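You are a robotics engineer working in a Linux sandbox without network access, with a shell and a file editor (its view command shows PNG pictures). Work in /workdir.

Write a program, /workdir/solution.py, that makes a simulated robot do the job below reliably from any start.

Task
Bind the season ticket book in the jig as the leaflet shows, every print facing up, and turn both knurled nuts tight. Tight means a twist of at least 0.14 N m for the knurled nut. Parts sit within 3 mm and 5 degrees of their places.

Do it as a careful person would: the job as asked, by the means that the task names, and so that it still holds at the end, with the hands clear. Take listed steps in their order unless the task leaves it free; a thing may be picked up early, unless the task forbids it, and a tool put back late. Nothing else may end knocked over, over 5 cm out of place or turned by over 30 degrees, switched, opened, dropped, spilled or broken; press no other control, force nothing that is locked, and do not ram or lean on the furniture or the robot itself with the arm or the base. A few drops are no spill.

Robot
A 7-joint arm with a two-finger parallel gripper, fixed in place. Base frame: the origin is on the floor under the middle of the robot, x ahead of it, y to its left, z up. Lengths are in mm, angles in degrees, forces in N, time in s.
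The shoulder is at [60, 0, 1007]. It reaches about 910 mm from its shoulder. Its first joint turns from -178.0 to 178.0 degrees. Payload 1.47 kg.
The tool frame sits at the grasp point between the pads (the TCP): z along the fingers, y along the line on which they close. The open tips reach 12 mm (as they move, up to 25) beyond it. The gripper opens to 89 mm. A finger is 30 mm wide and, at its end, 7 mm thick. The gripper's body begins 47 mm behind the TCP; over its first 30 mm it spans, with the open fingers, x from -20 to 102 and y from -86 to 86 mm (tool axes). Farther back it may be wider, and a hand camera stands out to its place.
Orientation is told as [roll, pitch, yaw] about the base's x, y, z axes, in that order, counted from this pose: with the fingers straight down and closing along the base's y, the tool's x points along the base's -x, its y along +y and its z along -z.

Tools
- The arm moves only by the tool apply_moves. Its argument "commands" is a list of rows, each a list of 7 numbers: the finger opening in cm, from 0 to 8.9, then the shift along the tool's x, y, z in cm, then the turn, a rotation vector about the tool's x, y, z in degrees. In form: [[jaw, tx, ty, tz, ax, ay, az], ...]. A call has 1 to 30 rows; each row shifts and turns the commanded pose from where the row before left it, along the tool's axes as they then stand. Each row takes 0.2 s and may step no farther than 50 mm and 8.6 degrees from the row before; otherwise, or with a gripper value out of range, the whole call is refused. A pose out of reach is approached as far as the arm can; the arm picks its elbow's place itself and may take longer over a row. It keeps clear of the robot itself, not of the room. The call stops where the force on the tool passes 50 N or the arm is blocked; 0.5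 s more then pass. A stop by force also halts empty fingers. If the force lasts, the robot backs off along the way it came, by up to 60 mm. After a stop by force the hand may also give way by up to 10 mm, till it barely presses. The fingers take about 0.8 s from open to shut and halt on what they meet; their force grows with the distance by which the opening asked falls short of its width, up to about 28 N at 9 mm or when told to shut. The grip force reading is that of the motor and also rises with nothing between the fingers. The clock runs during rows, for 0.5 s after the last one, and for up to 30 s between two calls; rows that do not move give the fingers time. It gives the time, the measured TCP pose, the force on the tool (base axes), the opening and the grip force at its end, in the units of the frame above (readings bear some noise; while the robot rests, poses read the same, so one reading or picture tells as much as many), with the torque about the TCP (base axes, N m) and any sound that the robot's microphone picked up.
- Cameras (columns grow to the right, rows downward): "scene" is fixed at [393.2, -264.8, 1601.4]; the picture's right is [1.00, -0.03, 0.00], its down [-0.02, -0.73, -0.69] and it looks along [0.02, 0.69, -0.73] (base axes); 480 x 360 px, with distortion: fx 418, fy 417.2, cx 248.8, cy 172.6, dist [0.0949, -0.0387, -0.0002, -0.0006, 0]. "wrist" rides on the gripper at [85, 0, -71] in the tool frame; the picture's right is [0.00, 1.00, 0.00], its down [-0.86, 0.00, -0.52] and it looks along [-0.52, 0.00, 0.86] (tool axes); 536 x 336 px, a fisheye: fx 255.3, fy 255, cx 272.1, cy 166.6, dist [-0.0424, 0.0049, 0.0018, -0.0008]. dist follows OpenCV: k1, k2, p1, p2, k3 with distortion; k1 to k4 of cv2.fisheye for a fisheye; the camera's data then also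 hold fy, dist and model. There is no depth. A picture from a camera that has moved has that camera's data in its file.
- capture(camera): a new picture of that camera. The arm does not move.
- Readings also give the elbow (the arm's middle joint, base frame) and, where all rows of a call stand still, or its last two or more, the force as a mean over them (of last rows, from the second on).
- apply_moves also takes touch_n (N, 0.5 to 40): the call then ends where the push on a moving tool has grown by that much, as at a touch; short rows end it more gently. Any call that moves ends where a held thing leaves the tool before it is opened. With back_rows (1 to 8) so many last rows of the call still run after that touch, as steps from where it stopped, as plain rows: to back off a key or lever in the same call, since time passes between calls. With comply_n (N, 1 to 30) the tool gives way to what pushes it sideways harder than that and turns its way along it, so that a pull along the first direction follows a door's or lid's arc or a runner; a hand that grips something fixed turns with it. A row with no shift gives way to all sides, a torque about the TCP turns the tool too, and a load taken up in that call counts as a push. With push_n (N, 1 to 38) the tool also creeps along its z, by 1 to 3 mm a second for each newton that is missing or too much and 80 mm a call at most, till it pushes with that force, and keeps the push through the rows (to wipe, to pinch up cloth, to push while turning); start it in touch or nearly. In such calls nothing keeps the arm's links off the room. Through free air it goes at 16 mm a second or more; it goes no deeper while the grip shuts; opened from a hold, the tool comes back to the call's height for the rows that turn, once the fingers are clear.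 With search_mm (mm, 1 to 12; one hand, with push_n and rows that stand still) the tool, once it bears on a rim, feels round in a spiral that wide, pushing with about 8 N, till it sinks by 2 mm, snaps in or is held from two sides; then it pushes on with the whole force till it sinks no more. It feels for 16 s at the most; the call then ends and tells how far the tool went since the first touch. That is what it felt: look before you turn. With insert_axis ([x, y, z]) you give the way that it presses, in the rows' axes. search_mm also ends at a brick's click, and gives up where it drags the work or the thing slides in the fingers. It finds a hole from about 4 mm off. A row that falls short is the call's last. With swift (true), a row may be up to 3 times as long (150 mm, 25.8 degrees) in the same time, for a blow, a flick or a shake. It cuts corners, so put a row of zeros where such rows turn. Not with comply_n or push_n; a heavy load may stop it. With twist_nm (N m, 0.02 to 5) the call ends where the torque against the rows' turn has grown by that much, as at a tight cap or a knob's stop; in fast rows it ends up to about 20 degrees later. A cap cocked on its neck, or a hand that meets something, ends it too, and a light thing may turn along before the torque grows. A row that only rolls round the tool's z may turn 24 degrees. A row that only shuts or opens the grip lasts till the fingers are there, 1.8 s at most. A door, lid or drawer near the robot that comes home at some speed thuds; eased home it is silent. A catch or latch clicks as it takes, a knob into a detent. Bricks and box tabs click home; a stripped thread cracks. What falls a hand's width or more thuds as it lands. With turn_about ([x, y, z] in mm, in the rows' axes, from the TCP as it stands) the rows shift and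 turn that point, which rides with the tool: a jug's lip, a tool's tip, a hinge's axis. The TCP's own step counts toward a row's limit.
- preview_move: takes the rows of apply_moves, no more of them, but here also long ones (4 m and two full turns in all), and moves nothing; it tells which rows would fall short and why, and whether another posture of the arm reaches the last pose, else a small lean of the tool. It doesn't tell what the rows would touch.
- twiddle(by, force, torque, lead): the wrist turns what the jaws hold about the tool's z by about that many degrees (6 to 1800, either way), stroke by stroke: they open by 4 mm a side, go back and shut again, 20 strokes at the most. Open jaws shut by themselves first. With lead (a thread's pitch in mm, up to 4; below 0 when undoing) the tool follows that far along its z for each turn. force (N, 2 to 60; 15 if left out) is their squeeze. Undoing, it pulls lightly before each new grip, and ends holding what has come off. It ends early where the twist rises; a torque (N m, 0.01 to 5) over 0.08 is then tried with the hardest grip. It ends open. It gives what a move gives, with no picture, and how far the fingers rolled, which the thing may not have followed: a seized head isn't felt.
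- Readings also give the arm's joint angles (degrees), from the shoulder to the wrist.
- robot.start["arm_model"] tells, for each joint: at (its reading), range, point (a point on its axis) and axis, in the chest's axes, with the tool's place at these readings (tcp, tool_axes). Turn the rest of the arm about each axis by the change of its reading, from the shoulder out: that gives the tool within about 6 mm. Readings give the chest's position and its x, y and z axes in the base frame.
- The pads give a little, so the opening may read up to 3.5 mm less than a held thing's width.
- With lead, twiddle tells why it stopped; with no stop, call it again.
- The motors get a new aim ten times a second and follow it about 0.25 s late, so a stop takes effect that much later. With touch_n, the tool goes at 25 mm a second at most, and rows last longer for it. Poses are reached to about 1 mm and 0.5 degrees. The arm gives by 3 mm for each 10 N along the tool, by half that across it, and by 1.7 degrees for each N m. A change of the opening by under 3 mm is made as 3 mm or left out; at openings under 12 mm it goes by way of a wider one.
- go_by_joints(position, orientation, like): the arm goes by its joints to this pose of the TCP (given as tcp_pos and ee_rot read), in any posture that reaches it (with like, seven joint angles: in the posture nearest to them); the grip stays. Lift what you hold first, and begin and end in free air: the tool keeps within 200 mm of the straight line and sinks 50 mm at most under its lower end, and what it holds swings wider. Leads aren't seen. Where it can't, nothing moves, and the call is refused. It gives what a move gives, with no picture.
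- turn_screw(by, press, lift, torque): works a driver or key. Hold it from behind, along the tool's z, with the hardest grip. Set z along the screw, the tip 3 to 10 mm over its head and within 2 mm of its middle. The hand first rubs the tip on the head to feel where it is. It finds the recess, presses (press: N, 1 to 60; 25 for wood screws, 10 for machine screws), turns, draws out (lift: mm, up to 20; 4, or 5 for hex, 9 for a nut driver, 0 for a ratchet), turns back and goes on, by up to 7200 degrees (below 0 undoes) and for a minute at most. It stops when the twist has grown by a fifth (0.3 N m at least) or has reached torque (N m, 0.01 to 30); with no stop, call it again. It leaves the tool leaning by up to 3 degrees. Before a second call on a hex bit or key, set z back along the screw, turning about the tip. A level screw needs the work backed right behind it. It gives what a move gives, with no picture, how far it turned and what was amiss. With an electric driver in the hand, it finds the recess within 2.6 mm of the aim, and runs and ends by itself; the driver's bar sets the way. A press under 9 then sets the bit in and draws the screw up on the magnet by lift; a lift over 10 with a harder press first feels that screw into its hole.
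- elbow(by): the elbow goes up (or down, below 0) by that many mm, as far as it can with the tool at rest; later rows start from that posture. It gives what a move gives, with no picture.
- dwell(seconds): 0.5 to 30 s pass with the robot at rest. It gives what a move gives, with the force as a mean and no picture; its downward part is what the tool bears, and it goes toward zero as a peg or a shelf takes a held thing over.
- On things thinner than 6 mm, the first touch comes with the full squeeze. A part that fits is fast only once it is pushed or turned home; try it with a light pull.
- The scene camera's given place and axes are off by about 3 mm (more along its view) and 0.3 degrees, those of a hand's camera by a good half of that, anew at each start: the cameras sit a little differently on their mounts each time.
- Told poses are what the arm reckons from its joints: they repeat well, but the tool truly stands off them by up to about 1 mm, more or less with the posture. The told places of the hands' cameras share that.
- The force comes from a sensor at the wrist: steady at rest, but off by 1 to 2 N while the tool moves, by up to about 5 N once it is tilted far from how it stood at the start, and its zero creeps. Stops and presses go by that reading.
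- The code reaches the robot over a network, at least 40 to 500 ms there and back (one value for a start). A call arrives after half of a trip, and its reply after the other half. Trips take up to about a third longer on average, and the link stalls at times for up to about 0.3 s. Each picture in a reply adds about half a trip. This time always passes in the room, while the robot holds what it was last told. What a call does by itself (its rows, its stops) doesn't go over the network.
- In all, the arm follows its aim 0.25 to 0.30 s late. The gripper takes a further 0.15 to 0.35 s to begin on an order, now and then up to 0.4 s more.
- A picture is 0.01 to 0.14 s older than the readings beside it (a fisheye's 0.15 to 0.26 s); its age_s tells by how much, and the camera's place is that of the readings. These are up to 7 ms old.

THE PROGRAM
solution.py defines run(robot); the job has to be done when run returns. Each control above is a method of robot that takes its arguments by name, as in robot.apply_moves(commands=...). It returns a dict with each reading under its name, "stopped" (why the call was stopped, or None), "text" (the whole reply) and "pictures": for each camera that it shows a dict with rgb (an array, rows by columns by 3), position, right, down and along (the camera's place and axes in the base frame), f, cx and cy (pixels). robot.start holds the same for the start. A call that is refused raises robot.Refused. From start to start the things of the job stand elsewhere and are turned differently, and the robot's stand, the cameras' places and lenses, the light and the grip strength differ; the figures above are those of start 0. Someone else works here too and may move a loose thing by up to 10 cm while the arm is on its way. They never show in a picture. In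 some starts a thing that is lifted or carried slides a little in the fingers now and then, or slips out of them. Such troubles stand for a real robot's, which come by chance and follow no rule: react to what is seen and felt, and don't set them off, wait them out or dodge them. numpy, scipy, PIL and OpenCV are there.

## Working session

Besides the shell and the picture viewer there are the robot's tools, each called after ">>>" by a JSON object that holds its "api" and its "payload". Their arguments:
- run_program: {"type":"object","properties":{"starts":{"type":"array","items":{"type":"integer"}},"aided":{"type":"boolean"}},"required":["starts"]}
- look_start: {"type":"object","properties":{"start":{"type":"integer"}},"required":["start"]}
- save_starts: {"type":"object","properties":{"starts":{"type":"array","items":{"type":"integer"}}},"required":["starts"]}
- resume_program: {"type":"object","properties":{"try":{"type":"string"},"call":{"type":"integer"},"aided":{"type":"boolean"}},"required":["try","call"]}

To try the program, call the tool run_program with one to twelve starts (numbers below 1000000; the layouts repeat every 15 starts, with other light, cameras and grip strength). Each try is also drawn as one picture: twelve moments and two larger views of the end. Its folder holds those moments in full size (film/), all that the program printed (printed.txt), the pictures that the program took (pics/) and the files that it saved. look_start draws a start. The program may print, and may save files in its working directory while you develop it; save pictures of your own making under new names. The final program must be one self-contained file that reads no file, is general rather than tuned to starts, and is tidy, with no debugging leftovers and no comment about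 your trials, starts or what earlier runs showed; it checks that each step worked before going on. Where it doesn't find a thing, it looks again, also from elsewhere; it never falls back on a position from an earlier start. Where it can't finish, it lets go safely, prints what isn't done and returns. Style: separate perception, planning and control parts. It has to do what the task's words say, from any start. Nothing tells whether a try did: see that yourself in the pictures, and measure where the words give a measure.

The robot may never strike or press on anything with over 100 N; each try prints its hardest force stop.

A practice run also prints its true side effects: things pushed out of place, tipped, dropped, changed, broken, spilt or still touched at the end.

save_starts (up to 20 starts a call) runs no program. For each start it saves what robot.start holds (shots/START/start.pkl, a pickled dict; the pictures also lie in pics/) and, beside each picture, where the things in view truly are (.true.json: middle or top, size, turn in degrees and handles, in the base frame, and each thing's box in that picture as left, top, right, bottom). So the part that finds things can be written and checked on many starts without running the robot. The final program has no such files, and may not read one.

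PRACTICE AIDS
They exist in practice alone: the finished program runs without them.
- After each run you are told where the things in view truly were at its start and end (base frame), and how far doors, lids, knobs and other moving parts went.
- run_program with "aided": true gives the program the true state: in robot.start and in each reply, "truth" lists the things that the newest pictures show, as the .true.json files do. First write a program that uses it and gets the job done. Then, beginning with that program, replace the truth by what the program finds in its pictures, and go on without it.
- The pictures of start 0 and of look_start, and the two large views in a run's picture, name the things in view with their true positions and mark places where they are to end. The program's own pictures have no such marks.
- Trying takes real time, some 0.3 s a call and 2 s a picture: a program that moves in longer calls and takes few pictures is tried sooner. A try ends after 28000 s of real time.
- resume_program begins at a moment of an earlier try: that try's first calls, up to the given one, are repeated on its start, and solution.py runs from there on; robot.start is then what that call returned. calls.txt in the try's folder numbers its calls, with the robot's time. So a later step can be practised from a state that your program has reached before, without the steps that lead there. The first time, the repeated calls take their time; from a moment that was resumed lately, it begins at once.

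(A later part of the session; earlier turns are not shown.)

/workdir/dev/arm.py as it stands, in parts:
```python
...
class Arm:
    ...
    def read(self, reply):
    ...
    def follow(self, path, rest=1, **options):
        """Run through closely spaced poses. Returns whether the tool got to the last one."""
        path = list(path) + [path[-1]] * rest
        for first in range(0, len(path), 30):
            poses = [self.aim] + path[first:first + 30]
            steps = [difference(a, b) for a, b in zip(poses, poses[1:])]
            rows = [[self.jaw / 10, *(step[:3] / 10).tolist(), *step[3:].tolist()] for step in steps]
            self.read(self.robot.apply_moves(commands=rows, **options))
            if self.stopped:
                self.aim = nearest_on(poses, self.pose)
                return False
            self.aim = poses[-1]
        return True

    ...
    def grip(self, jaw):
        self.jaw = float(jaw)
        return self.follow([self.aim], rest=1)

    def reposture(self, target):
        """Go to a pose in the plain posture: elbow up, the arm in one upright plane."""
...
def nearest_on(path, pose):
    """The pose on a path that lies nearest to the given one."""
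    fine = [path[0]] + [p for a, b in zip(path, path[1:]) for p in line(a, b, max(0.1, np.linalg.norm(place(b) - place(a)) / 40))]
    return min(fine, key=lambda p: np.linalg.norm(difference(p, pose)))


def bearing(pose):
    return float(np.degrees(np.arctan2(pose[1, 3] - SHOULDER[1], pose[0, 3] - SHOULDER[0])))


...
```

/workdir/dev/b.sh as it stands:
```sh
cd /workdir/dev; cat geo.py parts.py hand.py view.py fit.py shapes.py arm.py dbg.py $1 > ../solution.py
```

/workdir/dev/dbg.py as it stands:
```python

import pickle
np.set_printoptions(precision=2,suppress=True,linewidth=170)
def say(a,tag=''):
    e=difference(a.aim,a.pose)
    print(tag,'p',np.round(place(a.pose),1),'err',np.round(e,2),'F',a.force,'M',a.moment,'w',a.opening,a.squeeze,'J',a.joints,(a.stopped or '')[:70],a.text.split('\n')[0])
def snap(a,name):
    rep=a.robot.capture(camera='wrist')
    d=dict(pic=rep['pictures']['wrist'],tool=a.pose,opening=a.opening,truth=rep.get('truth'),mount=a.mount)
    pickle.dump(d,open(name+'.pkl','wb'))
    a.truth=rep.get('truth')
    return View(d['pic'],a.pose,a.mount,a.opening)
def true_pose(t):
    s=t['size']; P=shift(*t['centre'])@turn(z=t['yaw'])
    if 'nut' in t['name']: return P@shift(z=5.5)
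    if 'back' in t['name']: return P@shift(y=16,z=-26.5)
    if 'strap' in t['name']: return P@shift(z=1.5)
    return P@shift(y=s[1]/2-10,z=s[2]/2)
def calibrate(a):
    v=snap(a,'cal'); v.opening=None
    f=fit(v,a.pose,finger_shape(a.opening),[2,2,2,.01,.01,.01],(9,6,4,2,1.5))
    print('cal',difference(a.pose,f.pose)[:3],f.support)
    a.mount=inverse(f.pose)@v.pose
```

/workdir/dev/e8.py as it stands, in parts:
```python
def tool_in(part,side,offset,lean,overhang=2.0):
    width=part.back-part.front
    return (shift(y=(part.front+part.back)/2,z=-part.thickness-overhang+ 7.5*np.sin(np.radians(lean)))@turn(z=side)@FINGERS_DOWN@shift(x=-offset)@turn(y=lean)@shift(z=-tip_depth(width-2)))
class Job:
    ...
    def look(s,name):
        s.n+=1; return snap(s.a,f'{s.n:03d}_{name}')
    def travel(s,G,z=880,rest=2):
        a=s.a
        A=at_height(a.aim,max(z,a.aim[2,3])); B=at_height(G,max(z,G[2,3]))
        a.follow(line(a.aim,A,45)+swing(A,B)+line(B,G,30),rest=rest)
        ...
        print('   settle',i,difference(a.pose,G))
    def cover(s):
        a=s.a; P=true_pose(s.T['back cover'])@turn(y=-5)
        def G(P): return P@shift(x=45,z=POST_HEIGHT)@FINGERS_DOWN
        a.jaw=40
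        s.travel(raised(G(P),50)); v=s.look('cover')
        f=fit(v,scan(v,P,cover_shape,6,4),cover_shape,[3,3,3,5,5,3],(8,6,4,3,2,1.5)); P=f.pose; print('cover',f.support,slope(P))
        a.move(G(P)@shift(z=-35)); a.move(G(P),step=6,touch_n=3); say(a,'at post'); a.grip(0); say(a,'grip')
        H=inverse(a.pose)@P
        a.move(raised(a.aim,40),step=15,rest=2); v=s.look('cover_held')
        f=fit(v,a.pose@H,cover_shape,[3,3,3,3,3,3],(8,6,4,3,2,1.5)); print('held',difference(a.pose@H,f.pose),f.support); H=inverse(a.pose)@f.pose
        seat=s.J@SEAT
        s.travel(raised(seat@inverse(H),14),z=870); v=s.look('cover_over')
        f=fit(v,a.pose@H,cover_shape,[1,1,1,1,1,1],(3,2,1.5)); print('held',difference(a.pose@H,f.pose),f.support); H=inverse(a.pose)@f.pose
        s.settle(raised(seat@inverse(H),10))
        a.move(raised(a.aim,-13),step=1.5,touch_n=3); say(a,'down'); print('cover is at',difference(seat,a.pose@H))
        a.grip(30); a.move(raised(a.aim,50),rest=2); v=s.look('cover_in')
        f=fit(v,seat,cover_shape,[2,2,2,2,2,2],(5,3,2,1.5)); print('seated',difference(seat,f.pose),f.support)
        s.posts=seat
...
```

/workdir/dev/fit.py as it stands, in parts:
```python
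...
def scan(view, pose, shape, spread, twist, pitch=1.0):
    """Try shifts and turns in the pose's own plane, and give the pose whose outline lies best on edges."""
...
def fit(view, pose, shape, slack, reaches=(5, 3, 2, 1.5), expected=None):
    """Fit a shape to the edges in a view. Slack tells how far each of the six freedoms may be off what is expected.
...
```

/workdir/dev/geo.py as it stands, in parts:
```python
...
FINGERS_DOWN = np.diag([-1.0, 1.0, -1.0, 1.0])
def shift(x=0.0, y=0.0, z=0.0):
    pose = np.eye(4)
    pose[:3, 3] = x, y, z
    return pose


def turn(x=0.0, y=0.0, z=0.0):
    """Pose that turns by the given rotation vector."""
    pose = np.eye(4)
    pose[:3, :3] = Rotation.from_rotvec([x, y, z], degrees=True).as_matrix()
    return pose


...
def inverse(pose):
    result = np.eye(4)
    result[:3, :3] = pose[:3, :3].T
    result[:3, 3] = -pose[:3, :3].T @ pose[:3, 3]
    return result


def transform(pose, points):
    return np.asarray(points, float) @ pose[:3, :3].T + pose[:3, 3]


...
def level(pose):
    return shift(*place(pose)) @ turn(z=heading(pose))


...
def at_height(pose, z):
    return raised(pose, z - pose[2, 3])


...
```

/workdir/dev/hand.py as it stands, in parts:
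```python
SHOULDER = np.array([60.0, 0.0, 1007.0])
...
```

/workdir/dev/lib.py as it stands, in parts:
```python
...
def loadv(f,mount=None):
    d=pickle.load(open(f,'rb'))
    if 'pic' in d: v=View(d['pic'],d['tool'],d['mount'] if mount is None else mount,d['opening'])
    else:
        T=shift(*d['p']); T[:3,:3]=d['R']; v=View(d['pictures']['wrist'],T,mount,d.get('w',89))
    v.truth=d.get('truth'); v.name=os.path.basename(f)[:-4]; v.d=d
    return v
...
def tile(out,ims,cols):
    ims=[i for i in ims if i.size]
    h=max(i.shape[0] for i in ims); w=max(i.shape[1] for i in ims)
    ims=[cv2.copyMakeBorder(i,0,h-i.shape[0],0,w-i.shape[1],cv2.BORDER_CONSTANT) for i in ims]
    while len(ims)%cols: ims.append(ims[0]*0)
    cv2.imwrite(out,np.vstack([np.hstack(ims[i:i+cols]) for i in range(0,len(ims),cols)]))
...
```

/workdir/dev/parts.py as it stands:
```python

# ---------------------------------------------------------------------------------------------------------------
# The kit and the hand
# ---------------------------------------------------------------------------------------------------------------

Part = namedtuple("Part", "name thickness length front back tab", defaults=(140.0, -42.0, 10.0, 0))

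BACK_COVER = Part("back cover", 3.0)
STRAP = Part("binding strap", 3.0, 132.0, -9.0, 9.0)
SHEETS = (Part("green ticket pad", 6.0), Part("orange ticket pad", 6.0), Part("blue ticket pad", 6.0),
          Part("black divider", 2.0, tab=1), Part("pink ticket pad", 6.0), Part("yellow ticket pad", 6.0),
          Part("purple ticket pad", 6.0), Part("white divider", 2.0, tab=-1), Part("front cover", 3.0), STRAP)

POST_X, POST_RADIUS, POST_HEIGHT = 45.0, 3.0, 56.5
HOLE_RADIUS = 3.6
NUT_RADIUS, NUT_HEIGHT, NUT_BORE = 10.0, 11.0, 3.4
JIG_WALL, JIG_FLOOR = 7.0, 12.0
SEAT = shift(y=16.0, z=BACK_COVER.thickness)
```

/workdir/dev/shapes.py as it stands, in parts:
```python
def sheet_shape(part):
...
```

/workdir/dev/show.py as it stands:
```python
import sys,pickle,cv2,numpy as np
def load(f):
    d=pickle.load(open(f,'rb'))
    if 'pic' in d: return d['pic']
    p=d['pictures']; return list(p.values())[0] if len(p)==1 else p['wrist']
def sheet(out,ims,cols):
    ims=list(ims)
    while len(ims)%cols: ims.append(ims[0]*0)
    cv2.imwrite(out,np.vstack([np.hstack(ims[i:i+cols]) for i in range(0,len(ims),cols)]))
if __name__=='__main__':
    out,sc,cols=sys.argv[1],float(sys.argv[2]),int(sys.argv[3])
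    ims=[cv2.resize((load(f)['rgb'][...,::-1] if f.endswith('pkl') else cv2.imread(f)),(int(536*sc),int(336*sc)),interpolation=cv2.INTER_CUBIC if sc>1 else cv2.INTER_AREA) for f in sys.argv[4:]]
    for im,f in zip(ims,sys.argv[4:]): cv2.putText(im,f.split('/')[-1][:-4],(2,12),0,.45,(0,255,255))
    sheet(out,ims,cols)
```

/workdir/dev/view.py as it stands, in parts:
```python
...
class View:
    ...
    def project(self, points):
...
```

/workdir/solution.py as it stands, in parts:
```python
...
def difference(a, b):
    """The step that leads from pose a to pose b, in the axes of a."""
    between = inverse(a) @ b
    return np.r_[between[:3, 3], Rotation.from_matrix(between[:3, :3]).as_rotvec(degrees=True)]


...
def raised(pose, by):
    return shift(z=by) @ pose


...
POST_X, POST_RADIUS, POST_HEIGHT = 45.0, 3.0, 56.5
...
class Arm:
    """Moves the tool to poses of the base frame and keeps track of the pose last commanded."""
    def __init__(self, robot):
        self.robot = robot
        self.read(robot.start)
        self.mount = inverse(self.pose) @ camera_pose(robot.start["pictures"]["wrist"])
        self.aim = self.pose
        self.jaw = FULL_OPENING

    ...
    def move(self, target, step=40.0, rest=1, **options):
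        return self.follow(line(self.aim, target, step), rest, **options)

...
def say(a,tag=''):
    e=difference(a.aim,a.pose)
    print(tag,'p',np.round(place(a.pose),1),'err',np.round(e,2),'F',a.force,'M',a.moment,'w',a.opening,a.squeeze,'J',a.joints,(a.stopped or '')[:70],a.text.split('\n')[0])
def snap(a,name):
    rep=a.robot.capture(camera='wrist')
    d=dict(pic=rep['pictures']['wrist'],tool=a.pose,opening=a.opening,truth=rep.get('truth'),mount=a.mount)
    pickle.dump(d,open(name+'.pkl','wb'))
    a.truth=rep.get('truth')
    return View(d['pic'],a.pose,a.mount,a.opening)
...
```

```bash
cd /workdir; head -70 $(ls -d runs/* | tail -1)/printed.txt | cut -c1-200
```

```text
cal [-0.52 -1.38 -0.35] 0.9666666666666667
jig [ 0.01  0.37  0.93 -0.    0.   -0.14]
cover 0.7045454545454546 5.748521882218763
at post p [320.5 525.8 810.7] err [ 0.12  0.16 -0.73 -0.3   0.09 -0.06] F [-0.1  0.2 -0.5] M [-0.03 -0.03  0.  ] w 40.0 0.0 J [  63.8   30.9    1.4  102.3   -7.9   44.  -122.3]  time_s: 12.3
grip p [320.5 525.8 810.6] err [ 0.13  0.16 -0.63 -0.3   0.09 -0.06] F [-0.1  0.5 -0.5] M [-0.02  0.    0.  ] w 6.0 26.8 J [  63.8   30.9    1.4  102.4   -7.9   43.9 -122.3]  time_s: 14.1
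held [ 3.51  0.79 -1.21  2.57  0.35  0.28] 0.41379310344827586
held [ 0.2   0.16  0.46 -0.29 -0.2  -0.27] 0.1724137931034483
   settle 0 [-0.09  0.11  0.89 -0.41  0.14 -0.02]
down p [437.  522.5 812.8] err [ 0.23  0.29 -1.91  0.41 -0.14  0.02] F [ 0.1  0.7 -0.1] M [-0.11  0.02  0.  ] w 0.0 22.2 J [ 58.5  45.8  -6.3  75.8   5.3  61.2 -84. ]  time_s: 22.8
cover is at [-0.09 -0.05 -1.19 -0.41 -0.14 -0.01]
seated [-1.3  -0.17  3.4   0.62 -0.71 -0.07] 0.36363636363636365
green ticket pad 180 0 0
   seen [-0.13  0.12 -0.5   0.64 -0.14  0.53] 1.0
   grip 52.0 27.4 [-0.2  0.2  0. ]
   held [ 0.22  1.33  0.17  0.5  -0.01 -0.07] 1.0
   held [-0.29  0.03 -0.42 -0.14  0.27  0.05] 0.92
   posts [ 1.  -0.5  0.  -0.   0.  -1. ] 0.0 0.0
   settle 2 [-0.14  0.44 -0.57  0.25 -0.35 -0.05]
   try 0 True [ 0.31  0.6  -5.91 -0.15 -0.35  0.05] [ 0.1  0.5 -0.5]
   down False [ 0.49  0.64  8.76 -0.25 -0.25  0.05] [-0.1  0.2 -0.2] 0.0
   placed [ 2.15 -1.34  0.29 -3.46 -1.25  1.65] 0.52
   posts [-2.38  0.33  0.07 -0.   -0.   -0.07] 0.29 0.36
orange ticket pad 180 0 0
   seen [-0.11  1.09 -0.07  0.63  0.18 -0.31] 1.0
   grip 52.0 27.5 [-0.1  0.  -0.3]
   held [ 0.    0.67 -0.36  0.41  0.37  0.01] 0.95
   held [ 0.01 -0.44 -0.13  0.3   0.48  0.36] 0.62
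   posts [0. 0. 0. 0. 0. 0.] 0.0 0.0
   settle 2 [-0.46 -0.39  0.69 -0.01  0.24  0.2 ]
   try 0 True [ 0.33  0.32 -5.1   0.01  0.25  0.19] [-0.3  0.3 -0.2]
   down False [-0.15  0.36  2.79 -0.4  -0.05  0.19] [0.1 0.2 0.3] 0.0
   placed [ 4.85  0.98  6.77 -6.67 -6.97  1.41] 0.39
   posts [-1.12  2.72 -0.14 -0.    0.    0.38] 0.33 -0.04
blue ticket pad 180 49 8
   seen [ 0.37  0.8  -0.16  0.3  -0.3   0.34] 0.975
   grip 52.0 28.0 [ 0.1  0.3 -0.2]
   held [ 0.35 -0.44 -0.47  0.08 -0.21 -0.01] 1.0
   held [ 3.14  0.52  0.48 -0.01  0.21 -2.22] 0.48
   posts [0. 0. 0. 0. 0. 0.] 0.0 0.0
   settle 0 [ 0.12  0.03 -0.68  0.43  0.3  -0.05]
   try 0 True [-0.49  0.14 -6.47 -0.33  0.28 -0.1 ] [ 0.1  0.  -0.1]
   down False [ 0.57 -0.4   0.11 -0.43  0.28 -0.11] [ 0.  -0.2  0.3] 0.0
   placed [-2.44 -0.65  3.93  5.22 -3.47  1.45] 0.35
   posts [-0.19  0.72  0.44  0.    0.   -1.73] 0.29 -0.21
black divider 180 0 0
   seen [-1.45  0.89 -2.54  0.54  0.92  0.8 ] 0.8775510204081632
   grip 52.0 27.9 [-0.4 -0.3  0.5]
   held [ 0.53 -0.55  2.11  0.14 -0.1  -0.2 ] 0.95
   held [ 0.06 -0.1  -0.07 -0.09  0.15  0.05] 0.9
   posts [-2.46  1.67 -0.06 -0.    0.    1.13] 0.25 -0.11
   settle 2 [-0.62  0.24 -0.88  0.14 -0.05 -0.04]
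   try 0 True [ 0.29  0.13 -6.52 -0.14 -0.05 -0.04] [-0.7  0.1 -0.2]
   down True [ 0.34  0.2  -1.42 -0.15  0.05 -0.04] [-0.2  0.3 -0.1] 52.0
   placed [  0.29   0.82 -12.46  -5.06   1.05  -0.22] 0.63
   posts [-2.07  1.74  0.35  0.    0.    1.94] 0.38 0.3
pink ticket pad 0 49 30
   seen [-0.24  1.22  2.26  0.62  0.08 -0.25] 1.0
   grip 52.0 27.1 [-1.2  0.3  1.2]
   held [ 0.62  0.11  0.44  0.53  0.72 -0.37] 1.0
   held [-0.16 -0.07  0.09 -0.68 -0.66 -0.19] 0.97
   posts [-0.51 -0.43 -0.06  0.    0.    0.34] 0.08 -0.05
   settle 1 [ 0.11  0.07 -0.51 -0.08 -0.36  0.18]
   try 0 True [-0.1   0.5  -6.11  0.02  0.36  0.19] [-1.1 -0.1  1.2]
   down True [-0.28 -0.6  -1.41  0.02  0.36  0.29] [-1.4 -0.1  0.5] 52.0
   placed [  0.29  -0.09 -11.45  -4.7    0.07   0.26] 1.0
   posts [-0.91  2.44 -0.43  0.   -0.    1.73] 0.25 -0.12
yellow ticket pad 180 0 0
   seen [-0.59  1.25  0.74  0.49 -0.11  0.6 ] 1.0
   grip 52.0 28.4 [-0.4  0.2  0.3]
   held [-4.68 -1.98 -3.36  6.44 -1.29  1.16] 0.34
```

```bash
cd /workdir; R=runs/013_start0; sed -n 68,82p $R/printed.txt | cut -c1-200; ls $R | head -70 | tr '\n' ' '; python3 dev/show.py v/a.png 0.95 3 $R/00[2-9]*.pkl $R/01[0-3]*.pkl; head -60 $R/calls.txt | cut -c1-220
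```

```text
   seen [-0.59  1.25  0.74  0.49 -0.11  0.6 ] 1.0
   grip 52.0 28.4 [-0.4  0.2  0.3]
   held [-4.68 -1.98 -3.36  6.44 -1.29  1.16] 0.34
   held [-0.41  0.89 -0.24  0.21 -0.18 -0.28] 0.32
   posts [ 1.21 -1.99 -0.08  0.    0.    1.01] 0.33 -0.26
   settle 2 [-0.5   0.05  0.13  0.11  0.14 -0.23]
   try 0 True [-0.61 -0.08 -5.91 -0.12  0.11 -0.24] [-0.2  0.6  0.1]
   down True [-1.17  0.22 -1.01 -0.12  0.11 -0.24] [-0.7  0.2  0.4] 0.0
   placed [ -6.17   0.63 -11.46  -9.63   2.13  -0.32] 0.58
   posts [-2.6   1.1  -0.01  0.   -0.    1.48] 0.44 0.27
purple ticket pad 180 0 0
   seen [-1.22 -0.13  1.01  0.73  0.11 -0.25] 0.9743589743589743
   grip 0.0 21.4 [-0.1  0.1  0.3]
   held [ 0.14 -0.39 -0.08  0.4   0.33  0.6 ] 0.22
   held [-0.   -0.17 -0.58 -0.12  0.1   0.74] 0.09
001_jig.pkl 002_cover.pkl 003_cover_held.pkl 004_cover_over.pkl 005_cover_in.pkl 006_green.pkl 007_held.pkl 008_beside.pkl 009_over.pkl 010_placed.pkl 011_orange.pkl 012_held.pkl 013_beside.pkl 014_over.pkl 015_placed.pkl 016_blue.pkl 017_held.pkl 018_beside.pkl 019_over.pkl 020_placed.pkl 021_black.pkl 022_held.pkl 023_beside.pkl 024_over.pkl 025_placed.pkl 026_pink.pkl 027_held.pkl 028_beside.pkl 029_over.pkl 030_placed.pkl 031_yellow.pkl 032_held.pkl 033_beside.pkl 034_over.pkl 035_placed.pkl 036_purple.pkl 037_held.pkl 038_beside.pkl 039_over.pkl 040_placed.pkl 041_white.pkl 042_held.pkl 043_beside.pkl 044_over.pkl 045_placed.pkl 046_front.pkl 047_held.pkl 048_beside.pkl 049_over.pkl 050_placed.pkl 051_binding.pkl 052_held.pkl 053_beside.pkl 054_over.pkl 055_placed.pkl cal.pkl calls.txt film film.png pics printed.txt solution.py 1 1.8 s go_by_joints
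2 5.6 s apply_moves
3 5.6 s capture
4 5.7 s capture
5 9.0 s apply_moves
6 9.0 s capture
7 10.1 s apply_moves
8 12.3 s apply_moves
9 14.1 s apply_moves
10 15.8 s apply_moves
11 15.9 s capture
12 19.1 s apply_moves
13 19.2 s capture
14 20.2 s apply_moves
15 22.8 s apply_moves
16 24.4 s apply_moves
17 25.7 s apply_moves
18 25.8 s capture
19 32.2 s apply_moves
20 32.3 s capture
21 33.3 s apply_moves
22 34.9 s apply_moves
23 36.8 s apply_moves
24 38.2 s apply_moves
25 38.3 s capture
26 41.2 s apply_moves
27 41.3 s capture
28 43.0 s apply_moves
29 44.0 s apply_moves
30 45.1 s apply_moves
31 46.1 s apply_moves
32 47.1 s apply_moves
33 47.1 s capture
34 49.7 s apply_moves
35 52.8 s apply_moves
36 54.7 s apply_moves
37 56.2 s apply_moves
38 56.3 s capture
39 60.0 s apply_moves
40 60.0 s capture
41 61.0 s apply_moves
42 62.6 s apply_moves
43 64.7 s apply_moves
44 66.1 s apply_moves
45 66.2 s capture
46 68.5 s apply_moves
47 68.6 s capture
48 71.2 s apply_moves
49 72.2 s apply_moves
50 73.3 s apply_moves
51 74.3 s apply_moves
52 75.3 s apply_moves
53 75.3 s capture
54 77.8 s apply_moves
55 80.9 s apply_moves
56 82.8 s apply_moves
57 84.4 s apply_moves
58 84.5 s capture
59 87.7 s apply_moves
60 87.8 s capture
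```

View /workdir/v/a.png

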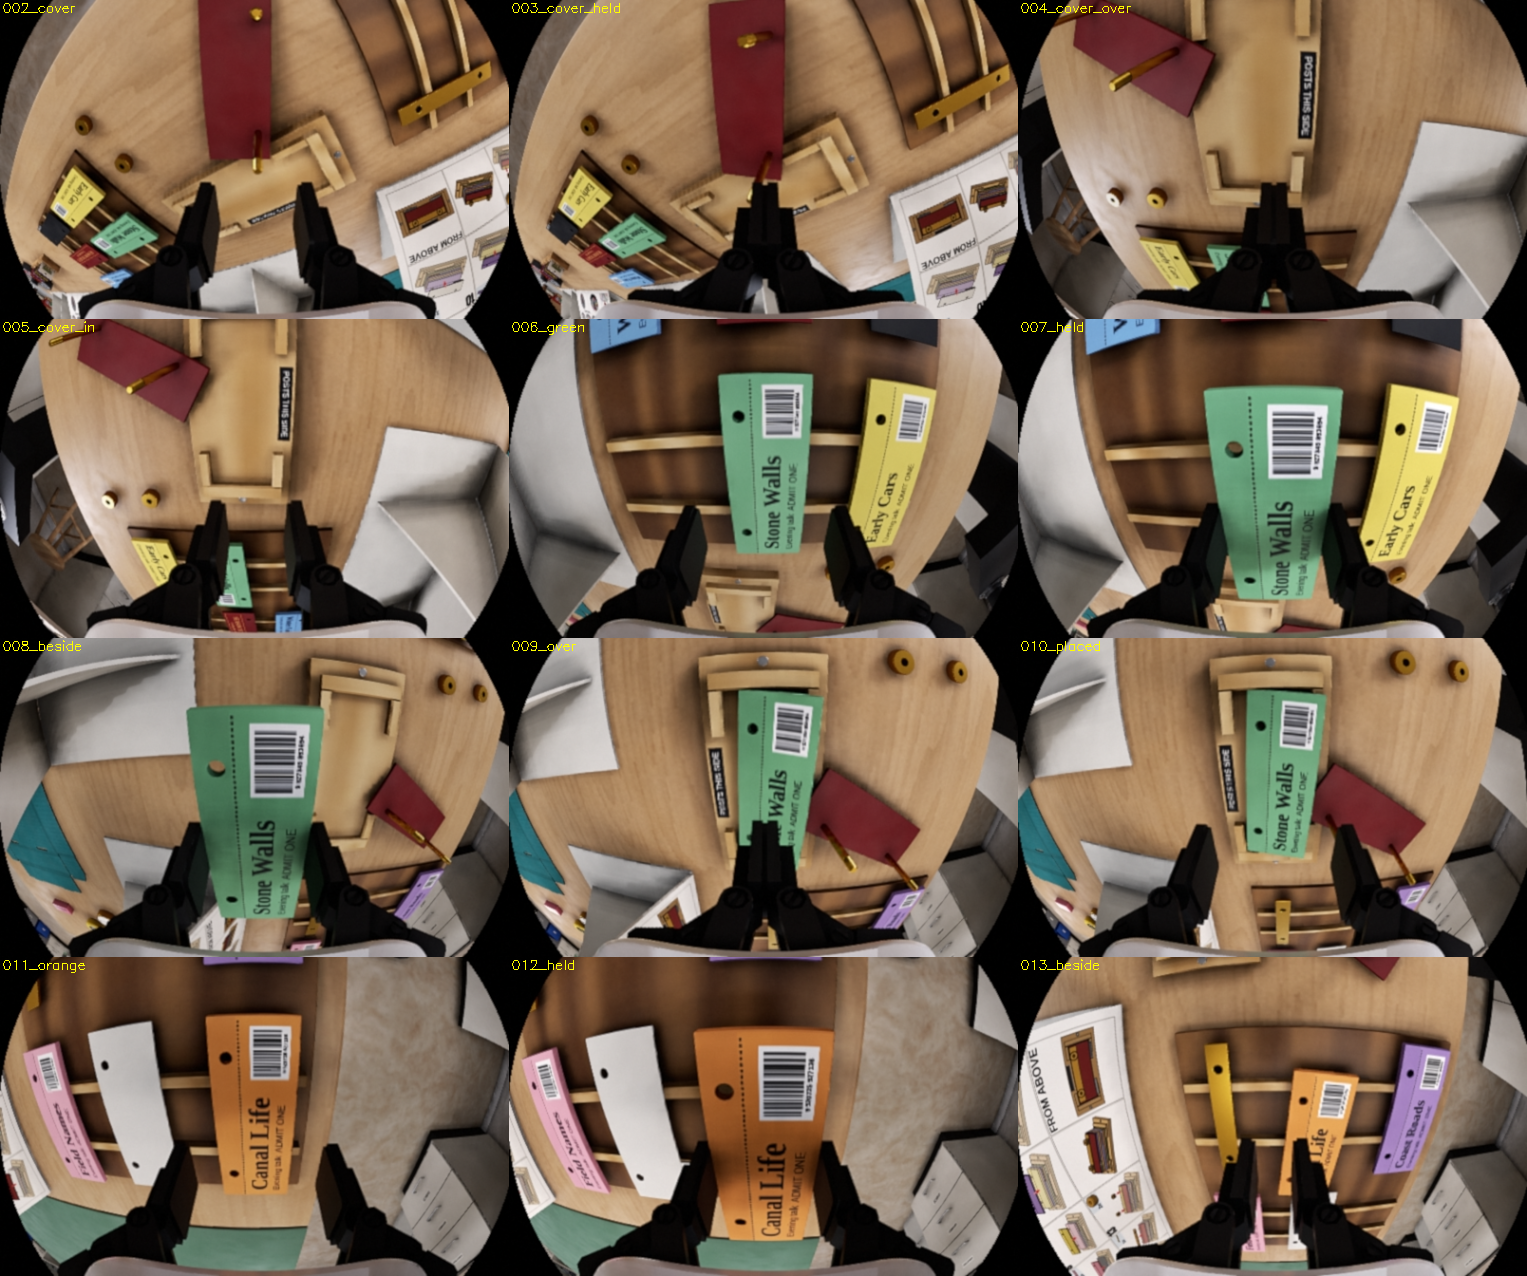

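```bash
cd /workdir; cat > dev/t8.py <<'EOF'
exec(open('/workdir/dev/lib.py').read())
R='runs/013_start0/'
ims=[]
for f,part,side in (('007_held',SHEETS[0],180),('008_beside',SHEETS[0],180),('012_held',SHEETS[1],180),('022_held',SHEETS[3],180)):
    v=loadv(R+f+'.pkl')
    g=shift(y=-16,z=-part.thickness-2)@turn(z=side)@FINGERS_DOWN@shift(z=-22.8)
    r=fit(v,v.tool@inverse(g),sheet_shape(part),[2,2,2,2,2,2]); H=inverse(v.tool)@r.pose
    print(f,transform(H,[0,-16,0]),r.support,v.opening)
    im=v.image[175:300,170:370]; im=255*(im/255)**0.55
    im=cv2.resize(np.uint8(im[...,::-1]),None,fx=4,fy=4,interpolation=cv2.INTER_CUBIC)
    for s in (-1,1):
        for x in (-14,14):
            for z in (22.8,14.8,0):
                q=v.project(transform(v.tool,[x,s*26,z])); c=(q-[170,175]+.5)*4-.5
                cv2.circle(im,(int(c[0]),int(c[1])),2,(0,0,255),-1)
    ims.append(im)
tile('v/a.png',ims,2)
EOF
python3 dev/t8.py
```

```text
007_held [ 0.19 -0.   16.95] 1.0 52.0
008_beside [-0.11 -0.03 17.3 ] 0.9210526315789473 52.0
012_held [-0.94 -0.13 15.24] 0.9736842105263158 52.0
022_held [-0.01 -0.1  15.09] 0.9512195121951219 52.0
```

View /workdir/v/a.png

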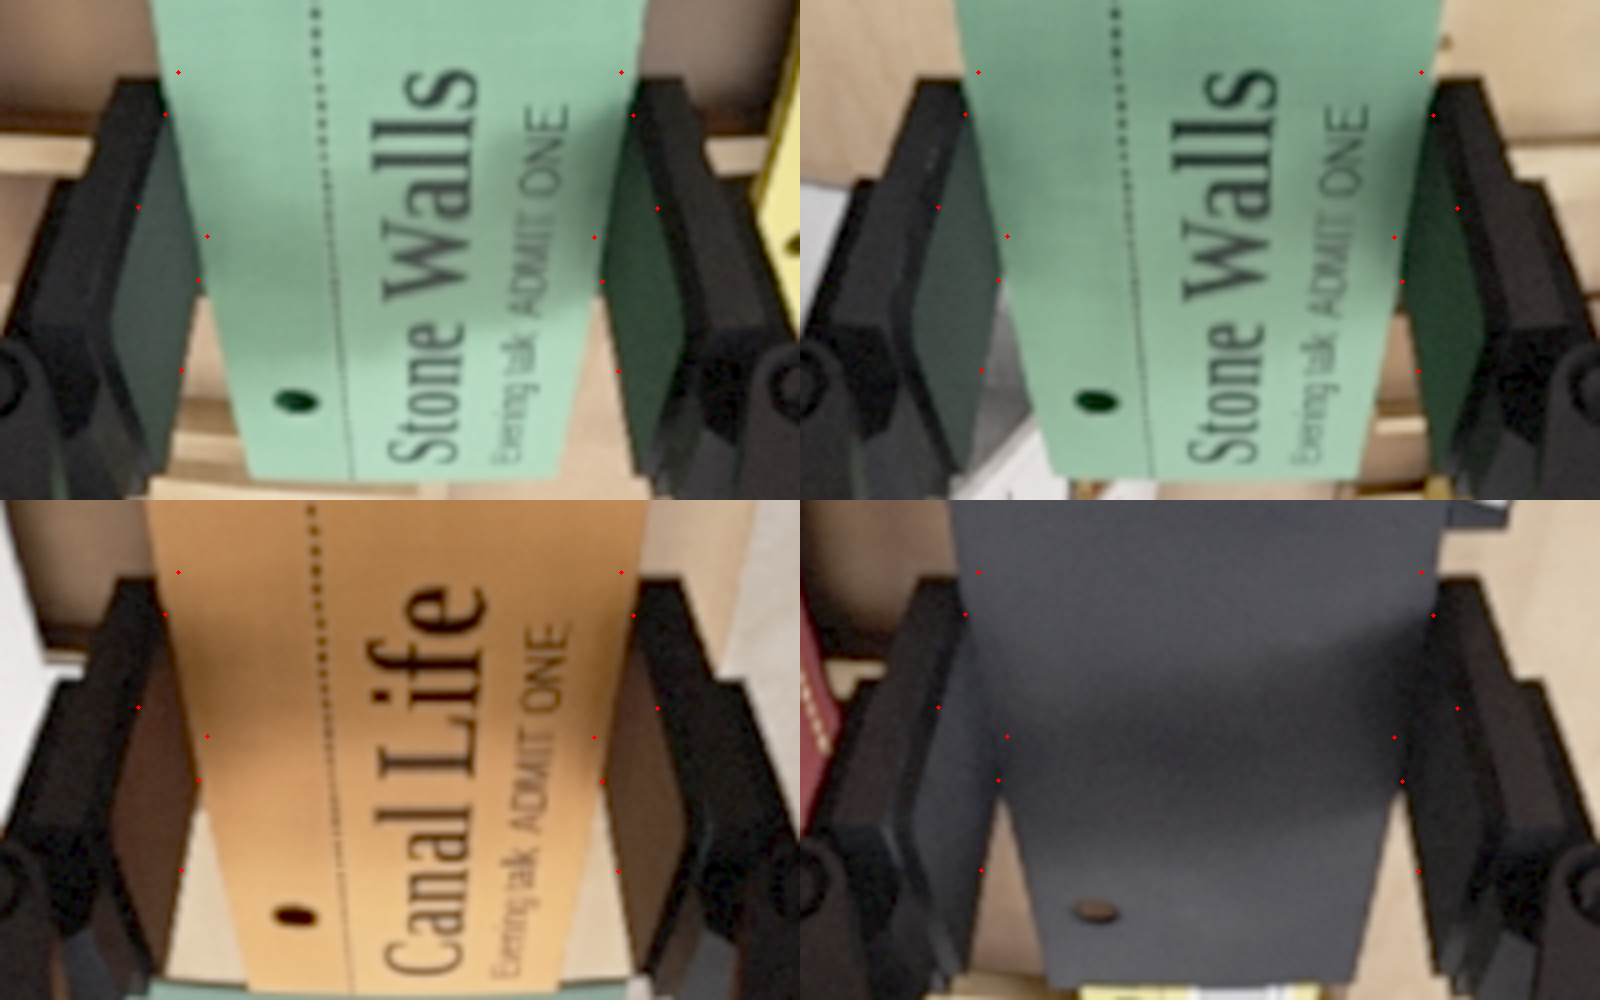

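```bash
cd /workdir; R=runs/013_start0; python3 dev/show.py v/a.png 0.95 3 $R/03[1267]*.pkl $R/04[1267]*.pkl $R/052*.pkl; cat > dev/e9.py <<'EOF'
def run(robot):
    a=Arm(robot); a.jaw=0
    say(a,'start')
    for i in range(8):
        a.move(raised(a.aim,5)); say(a,i)
        if a.stopped: print(a.text)
    for i in range(3):
        a.read(robot.dwell(seconds=3)); say(a,'dwell')
    print(a.text)
EOF
sh dev/b.sh e9.py; sed -i 's/camera_pose(robot.start\["pictures"\]\["wrist"\])/camera_pose(robot.capture(camera="wrist")["pictures"]["wrist"])/' solution.py
```

```text
(no output)
```

>>> {"api": "resume_program", "payload": {"try": "013_start0", "call": 9, "aided": true}}

```text
start 0: the program ran to its end; ended at 32 s after 12 calls; force stops 0; side effects: none; picture: runs/014_start0/film.png
truly, at the start (base frame, mm): back cover middle [284.0, 500.0, 776.0], turned 13.0 degrees; green ticket pad middle [532.0, 367.0, 758.0], turned -42.0 degrees; orange ticket pad middle [-9.0, 687.0, 758.0], turned -45.0 degrees; blue ticket pad middle [717.0, 319.0, 758.0], turned -42.0 degrees; black divider middle [599.0, 186.0, 756.0], turned -42.0 degrees; pink ticket pad middle [115.0, 810.0, 758.0], turned -45.0 degrees; yellow ticket pad middle [474.0, 302.0, 758.0], turned -42.0 degrees; purple ticket pad middle [111.0, 567.0, 758.0], turned -45.0 degrees; white divider middle [51.0, 746.0, 756.0], turned -45.0 degrees; front cover middle [659.0, 254.0, 756.0], turned -42.0 degrees; binding strap middle [235.0, 689.0, 756.0], turned -45.0 degrees; knurled nut middle [355.0, 349.0, 745.0], turned 116.0 degrees; knurled nut middle [394.0, 397.0, 745.0], turned -77.0 degrees; ribbed board middle [113.0, 688.0, 747.0], turned -45.0 degrees
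truly, at the end (base frame, mm): back cover middle [297.0, 502.0, 777.0], turned 12.0 degrees; green ticket pad middle [532.0, 367.0, 758.0], turned -42.0 degrees; blue ticket pad middle [717.0, 319.0, 758.0], turned -42.0 degrees; black divider middle [599.0, 186.0, 756.0], turned -42.0 degrees; pink ticket pad middle [115.0, 810.0, 758.0], turned -45.0 degrees; yellow ticket pad middle [474.0, 302.0, 758.0], turned -42.0 degrees; purple ticket pad middle [111.0, 567.0, 758.0], turned -45.0 degrees; front cover middle [659.0, 254.0, 756.0], turned -42.0 degrees; binding strap middle [235.0, 689.0, 756.0], turned -45.0 degrees; knurled nut middle [355.0, 349.0, 745.0], turned 116.0 degrees; knurled nut middle [394.0, 397.0, 745.0], turned -77.0 degrees; ribbed board middle [113.0, 688.0, 747.0], turned -45.0 degrees; ribbed board middle [596.0, 310.0, 747.0], turned -42.0 degrees; ticket book leaflet middle [322.0, 898.0, 873.0], turned -52.0 degrees; box leaflet middle [715.0, 538.0, 873.0], turned 135.0 degrees
   29.5    1.7  101.9   -7.9   45.8 -122.5]  time_s: 17.1
3 p [320.4 526.1 830.5] err [ 0.23  0.46  0.27  0.   -0.1   0.  ] F [ 0.   0.3 -1.1] M [-0.02 -0.02  0.  ] w 6.0 27.4 J [  63.5   29.1    1.8  101.7   -7.8   46.4 -122.5]  time_s: 18.1
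4 p [320.6 525.9 835.6] err [ 0.07  0.22  0.19  0.1  -0.1   0.  ] F [-0.1  0.2 -0.6] M [-0.02 -0.04  0.  ] w 6.0 27.0 J [  63.4   28.6    1.9  101.5   -7.8   47.1 -122.6]  time_s: 19.1
5 p [320.6 526.3 840.9] err [-0.05  0.61 -0.1   0.   -0.1   0.  ] F [ 0.3 -0.2 -1.1] M [0.05 0.02 0.  ] w 6.0 27.1 J [  63.4   28.2    2.   101.3   -7.8   47.8 -122.7]  time_s: 20.1
6 p [320.5 526.1 846.1] err [ 0.08  0.43 -0.31  0.   -0.1   0.  ] F [ 0.1  0.3 -0.4] M [-0.04  0.   -0.01] w 0.0 15.4 J [  63.3   27.7    2.1  101.    -7.7   48.5 -122.8]  time_s: 21.0
7 p [320.5 526.  845.9] err [ 0.13  0.34  0.01  0.1  -0.1   0.  ] F [ 0.   0.1 -0.4] M [-0.01  0.    0.  ] w 0.0 22.4 J [  63.3   27.7    2.1  101.    -7.7   48.5 -122.7] stopped in row 1: the held thing left the tool; the commanded pose is  time_s: 21.4
time_s: 21.4
tcp_pos: [320.5, 526.0, 845.9]
ee_rot: [-0.6, -5.7, 12.9]
wrist_force: [0.0, 0.1, -0.4]
moment: [-0.01, 0.0, 0.0]
grip_width: 0.0
gripper_force: 22.4
joint angles: [63.3, 27.7, 2.1, 101.0, -7.7, 48.5, -122.7]
elbow: [140.0, 164.0, 1242.0]
joints allow a turn about the tool's z of: [320.0, -60.0]
chest position: [-0.0, 0.0, 1006.9]
chest axes: [[1.0, 0.0, 0.0], [0.0, 1.0, 0.0], [0.0, 0.0, 1.0]]
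stopped in row 1: the held thing left the tool; the commanded pose is now the measured one
dwell p [320.5 526.  845.9] err [ 0.13  0.34  0.01  0.1  -0.   -0.  ] F [ 0.1  0.2 -0.6] M [-0.03  0.    0.  ] w 0.0 22.3 J [  63.3   27.7    2.1  101.    -7.7   48.5 -122.7]  time_s: 25.0
dwell p [320.5 526.  845.9] err [ 0.13  0.34  0.01  0.1  -0.   -0.  ] F [ 0.2  0.  -0.4] M [0.   0.03 0.  ] w 0.0 22.2 J [  63.3   27.7    2.1  101.    -7.7   48.5 -122.7]  time_s: 28.6
dwell p [320.5 526.  845.9] err [ 0.13  0.34  0.01  0.1  -0.   -0.  ] F [ 0.1  0.2 -0.4] M [-0.03  0.02  0.  ] w 0.0 22.6 J [  63.3   27.7    2.1  101.    -7.7   48.5 -122.7]  time_s: 32.1
time_s: 32.1
tcp_pos: [320.5, 526.0, 845.9]
ee_rot: [-0.6, -5.6, 12.9]
wrist_force: [0.1, 0.2, -0.4]
mean force: [0.12, 0.15, -0.45]
moment: [-0.03, 0.02, 0.0]
grip_width: 0.0
gripper_force: 22.6
joint angles: [63.3, 27.7, 2.1, 101.0, -7.7, 48.5, -122.7]
elbow: [140.0, 164.0, 1242.0]
chest position: [-0.0, 0.0, 1006.9]
chest axes: [[1.0, 0.0, 0.0], [0.0, 1.0, 0.0], [0.0, 0.0, 1.0]]
```

View /workdir/v/a.png

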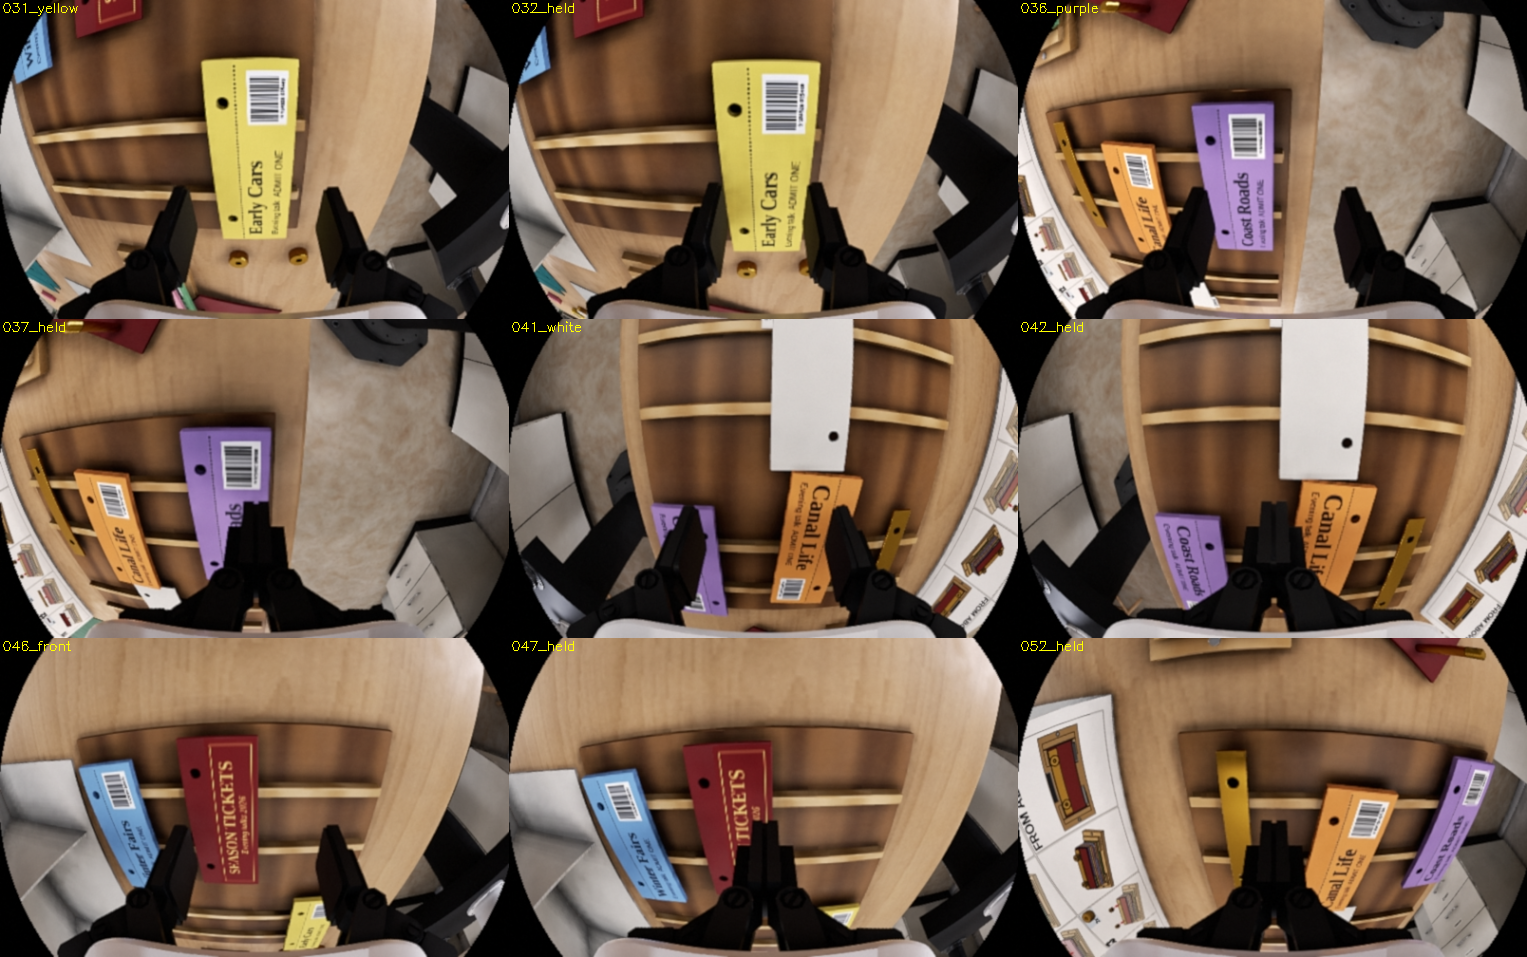

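```bash
cd /workdir; cat > dev/e9.py <<'EOF'
def run(robot):
    a=Arm(robot); a.jaw=0
    a.mount=shift(.52,1.38,.35)@a.mount
    P=shift(284,500,776)@turn(z=13)@shift(y=16,z=-26.5)@turn(y=-5.7)@shift(2,1.5,1)
    H=inverse(a.pose)@P
    for i in range(9):
        v=snap(a,f'l{i}')
        f=fit(v,a.pose@H,cover_shape,[5,5,5,5,5,5],(8,6,4,3,2,1.5)); H=inverse(a.pose)@f.pose
        print(i,difference(P,f.pose),'post top in tool',transform(H,[45,0,POST_HEIGHT]),round(f.support,2),a.opening,a.force,[ (t['centre'],t['tilt']) for t in a.truth if 'back' in t['name']])
        a.move(raised(a.aim,5),rest=2)
EOF
sh dev/b.sh e9.py; sed -i 's/camera_pose(robot.start\["pictures"\]\["wrist"\])/camera_pose(robot.capture(camera="wrist")["pictures"]["wrist"])/' solution.py
```

```text
(no output)
```

>>> {"api": "resume_program", "payload": {"try": "013_start0", "call": 9, "aided": true}}

```text
start 0: the program ran to its end; ended at 26 s after 19 calls; force stops 0; side effects: book back is still touched; picture: runs/015_start0/film.png
truly, at the start (base frame, mm): back cover middle [284.0, 500.0, 776.0], turned 13.0 degrees; green ticket pad middle [532.0, 367.0, 758.0], turned -42.0 degrees; orange ticket pad middle [-9.0, 687.0, 758.0], turned -45.0 degrees; blue ticket pad middle [717.0, 319.0, 758.0], turned -42.0 degrees; black divider middle [599.0, 186.0, 756.0], turned -42.0 degrees; pink ticket pad middle [115.0, 810.0, 758.0], turned -45.0 degrees; yellow ticket pad middle [474.0, 302.0, 758.0], turned -42.0 degrees; purple ticket pad middle [111.0, 567.0, 758.0], turned -45.0 degrees; white divider middle [51.0, 746.0, 756.0], turned -45.0 degrees; front cover middle [659.0, 254.0, 756.0], turned -42.0 degrees; binding strap middle [235.0, 689.0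, 756.0], turned -45.0 degrees; knurled nut middle [355.0, 349.0, 745.0], turned 116.0 degrees; knurled nut middle [394.0, 397.0, 745.0], turned -77.0 degrees; ribbed board middle [113.0, 688.0, 747.0], turned -45.0 degrees
truly, at the end (base frame, mm): back cover middle [284.0, 500.0, 822.0], turned 13.0 degrees; green ticket pad middle [532.0, 367.0, 758.0], turned -42.0 degrees; blue ticket pad middle [717.0, 319.0, 758.0], turned -42.0 degrees; black divider middle [599.0, 186.0, 756.0], turned -42.0 degrees; pink ticket pad middle [115.0, 810.0, 758.0], turned -45.0 degrees; yellow ticket pad middle [474.0, 302.0, 758.0], turned -42.0 degrees; purple ticket pad middle [111.0, 567.0, 758.0], turned -45.0 degrees; white divider middle [51.0, 746.0, 756.0], turned -45.0 degrees; front cover middle [659.0, 254.0, 756.0], turned -42.0 degrees; binding strap middle [235.0, 689.0, 756.0], turned -45.0 degrees; knurled nut middle [355.0, 349.0, 745.0], turned 116.0 degrees; knurled nut middle [394.0, 397.0, 745.0], turned -77.0 degrees; ribbed board middle [113.0, 688.0, 747.0], turned -45.0 degrees; ribbed board middle [596.0, 310.0, 747.0], turned -42.0 degrees; ticket book leaflet middle [322.0, 898.0, 873.0], turned -52.0 degrees; box leaflet middle [715.0, 538.0, 873.0], turned 135.0 degrees
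truly, parts that move: teal box right side turns from 90 (shut) to 0 (open) degrees: 0 at the start, 0 to 0 on the way, 0 at the end
0 [-1.96 -1.19 -0.04 -0.13  0.5   0.12] post top in tool [ 1.89 -0.26 -0.18] 0.8 6.0 [-0.1  0.5 -0.5] [([284.0, 499.0, 776.0], 5)]
1 [-1.32 -0.37  4.63 -0.3   0.18  0.19] post top in tool [ 2.03 -0.04 -0.34] 0.8 6.0 [ 0.  -0.1 -1.1] [([284.0, 500.0, 781.0], 5)]
2 [-0.65 -0.54  9.92 -0.38  0.08  0.21] post top in tool [ 2.16  0.03 -0.46] 0.84 6.0 [ 0.  -0.4 -0.7] [([284.0, 500.0, 787.0], 5)]
3 [-0.71 -1.06 14.91 -0.3   0.3   0.12] post top in tool [ 2.28 -0.18 -0.26] 0.8 6.0 [ 0.4  0.  -0.7] [([284.0, 500.0, 792.0], 5)]
4 [ 0.11 -0.49 19.13 -0.42  0.21  0.14] post top in tool [ 2.03 -0.09 -0.19] 0.84 6.0 [-0.1 -0.1 -0.7] [([284.0, 500.0, 796.0], 5)]
5 [ 0.28 -0.9  24.07 -0.45  0.54  0.04] post top in tool [ 2.08 -0.22  0.31] 0.8 6.0 [ 0.   0.3 -1. ] [([284.0, 500.0, 801.0], 6)]
6 [ 1.27 -0.6  29.6  -0.5   0.43  0.06] post top in tool [ 1.88 -0.13 -0.06] 0.88 6.0 [ 0.1  0.  -1.1] [([284.0, 500.0, 807.0], 6)]
7 [ 1.45 -0.79 34.13 -0.44  0.54  0.02] post top in tool [ 2.07 -0.3   0.39] 0.76 6.0 [-0.1 -0.2 -1. ] [([284.0, 500.0, 811.0], 6)]
8 [ 2.08 -0.94 38.74 -0.69  0.32  0.08] post top in tool [ 1.99 -0.09  0.19] 0.88 6.0 [ 0.   0.1 -0.5] [([284.0, 500.0, 816.0], 6)]
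```

```bash
cd /workdir; python3 - <<'EOF'
s=open('dev/arm.py').read()
s=s.replace("self.aim = nearest_on(poses, self.pose)","self.aim = self.pose if \"now the measured\" in self.stopped else nearest_on(poses, self.pose)")
open('dev/arm.py','w').write(s)
s=open('dev/e8.py').read()
s=s[:s.index("    def cover(s):")]+'''
def run(robot):
    j=Job(robot); a=j.a; part=SHEETS[0]; shape=sheet_shape(part)
    P=true_pose(j.T[part.name])
    home=shift(*SHOULDER)@turn(z=bearing(P))@shift(x=380,z=0)@turn(z=90)@turn(x=180)
    a.reposture(home)
    g=tool_in(part,0,0,0,overhang=4)
    j.travel(raised(P@g,60)); calibrate(a)
    for k in range(6):
        a.jaw=66; a.move(raised(P@g,45),rest=2); v=a.look()
        f=fit(v,scan(v,P,shape,20,10,2),shape,[3,3,3,1,1,3]); P=at_height(level(f.pose),761)
        if f.support<.7: print('lost',f.support); break
        a.move(raised(P@g,15)); a.move(P@g,step=4,touch_n=3); a.grip(0); t0=float(a.text.split()[1])
        H=inverse(a.pose)@P; log=[]
        for i,(x,z) in enumerate([(0,40),(30,40),(-30,40),(0,60),(30,40),(-30,40),(0,40)]):
            a.move(P@shift(x=x,z=z)@g,rest=2)
            if a.opening<45: log.append('OUT at %.1f'%(float(a.text.split()[1])-t0)); break
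            v=a.look(); f=fit(v,a.pose@H,shape,[4,4,4,4,4,4],(10,7,5,3,2,1.5)); d=difference(a.pose@H,f.pose); H=inverse(a.pose)@f.pose
            log.append('.' if np.abs(d).max()<.8 else f'{np.round(d,1)}/{f.support:.1f}')
        else:
            a.move(raised(P@inverse(H),5)); a.move(raised(P@inverse(H),-1),step=2,touch_n=3); a.grip(66)
        print(k,a.squeeze,' '.join(log))
    a.move(raised(a.aim,80))
'''
open('dev/e10.py','w').write(s)
EOF
sh dev/b.sh e10.py
```

```text
(no output)
```

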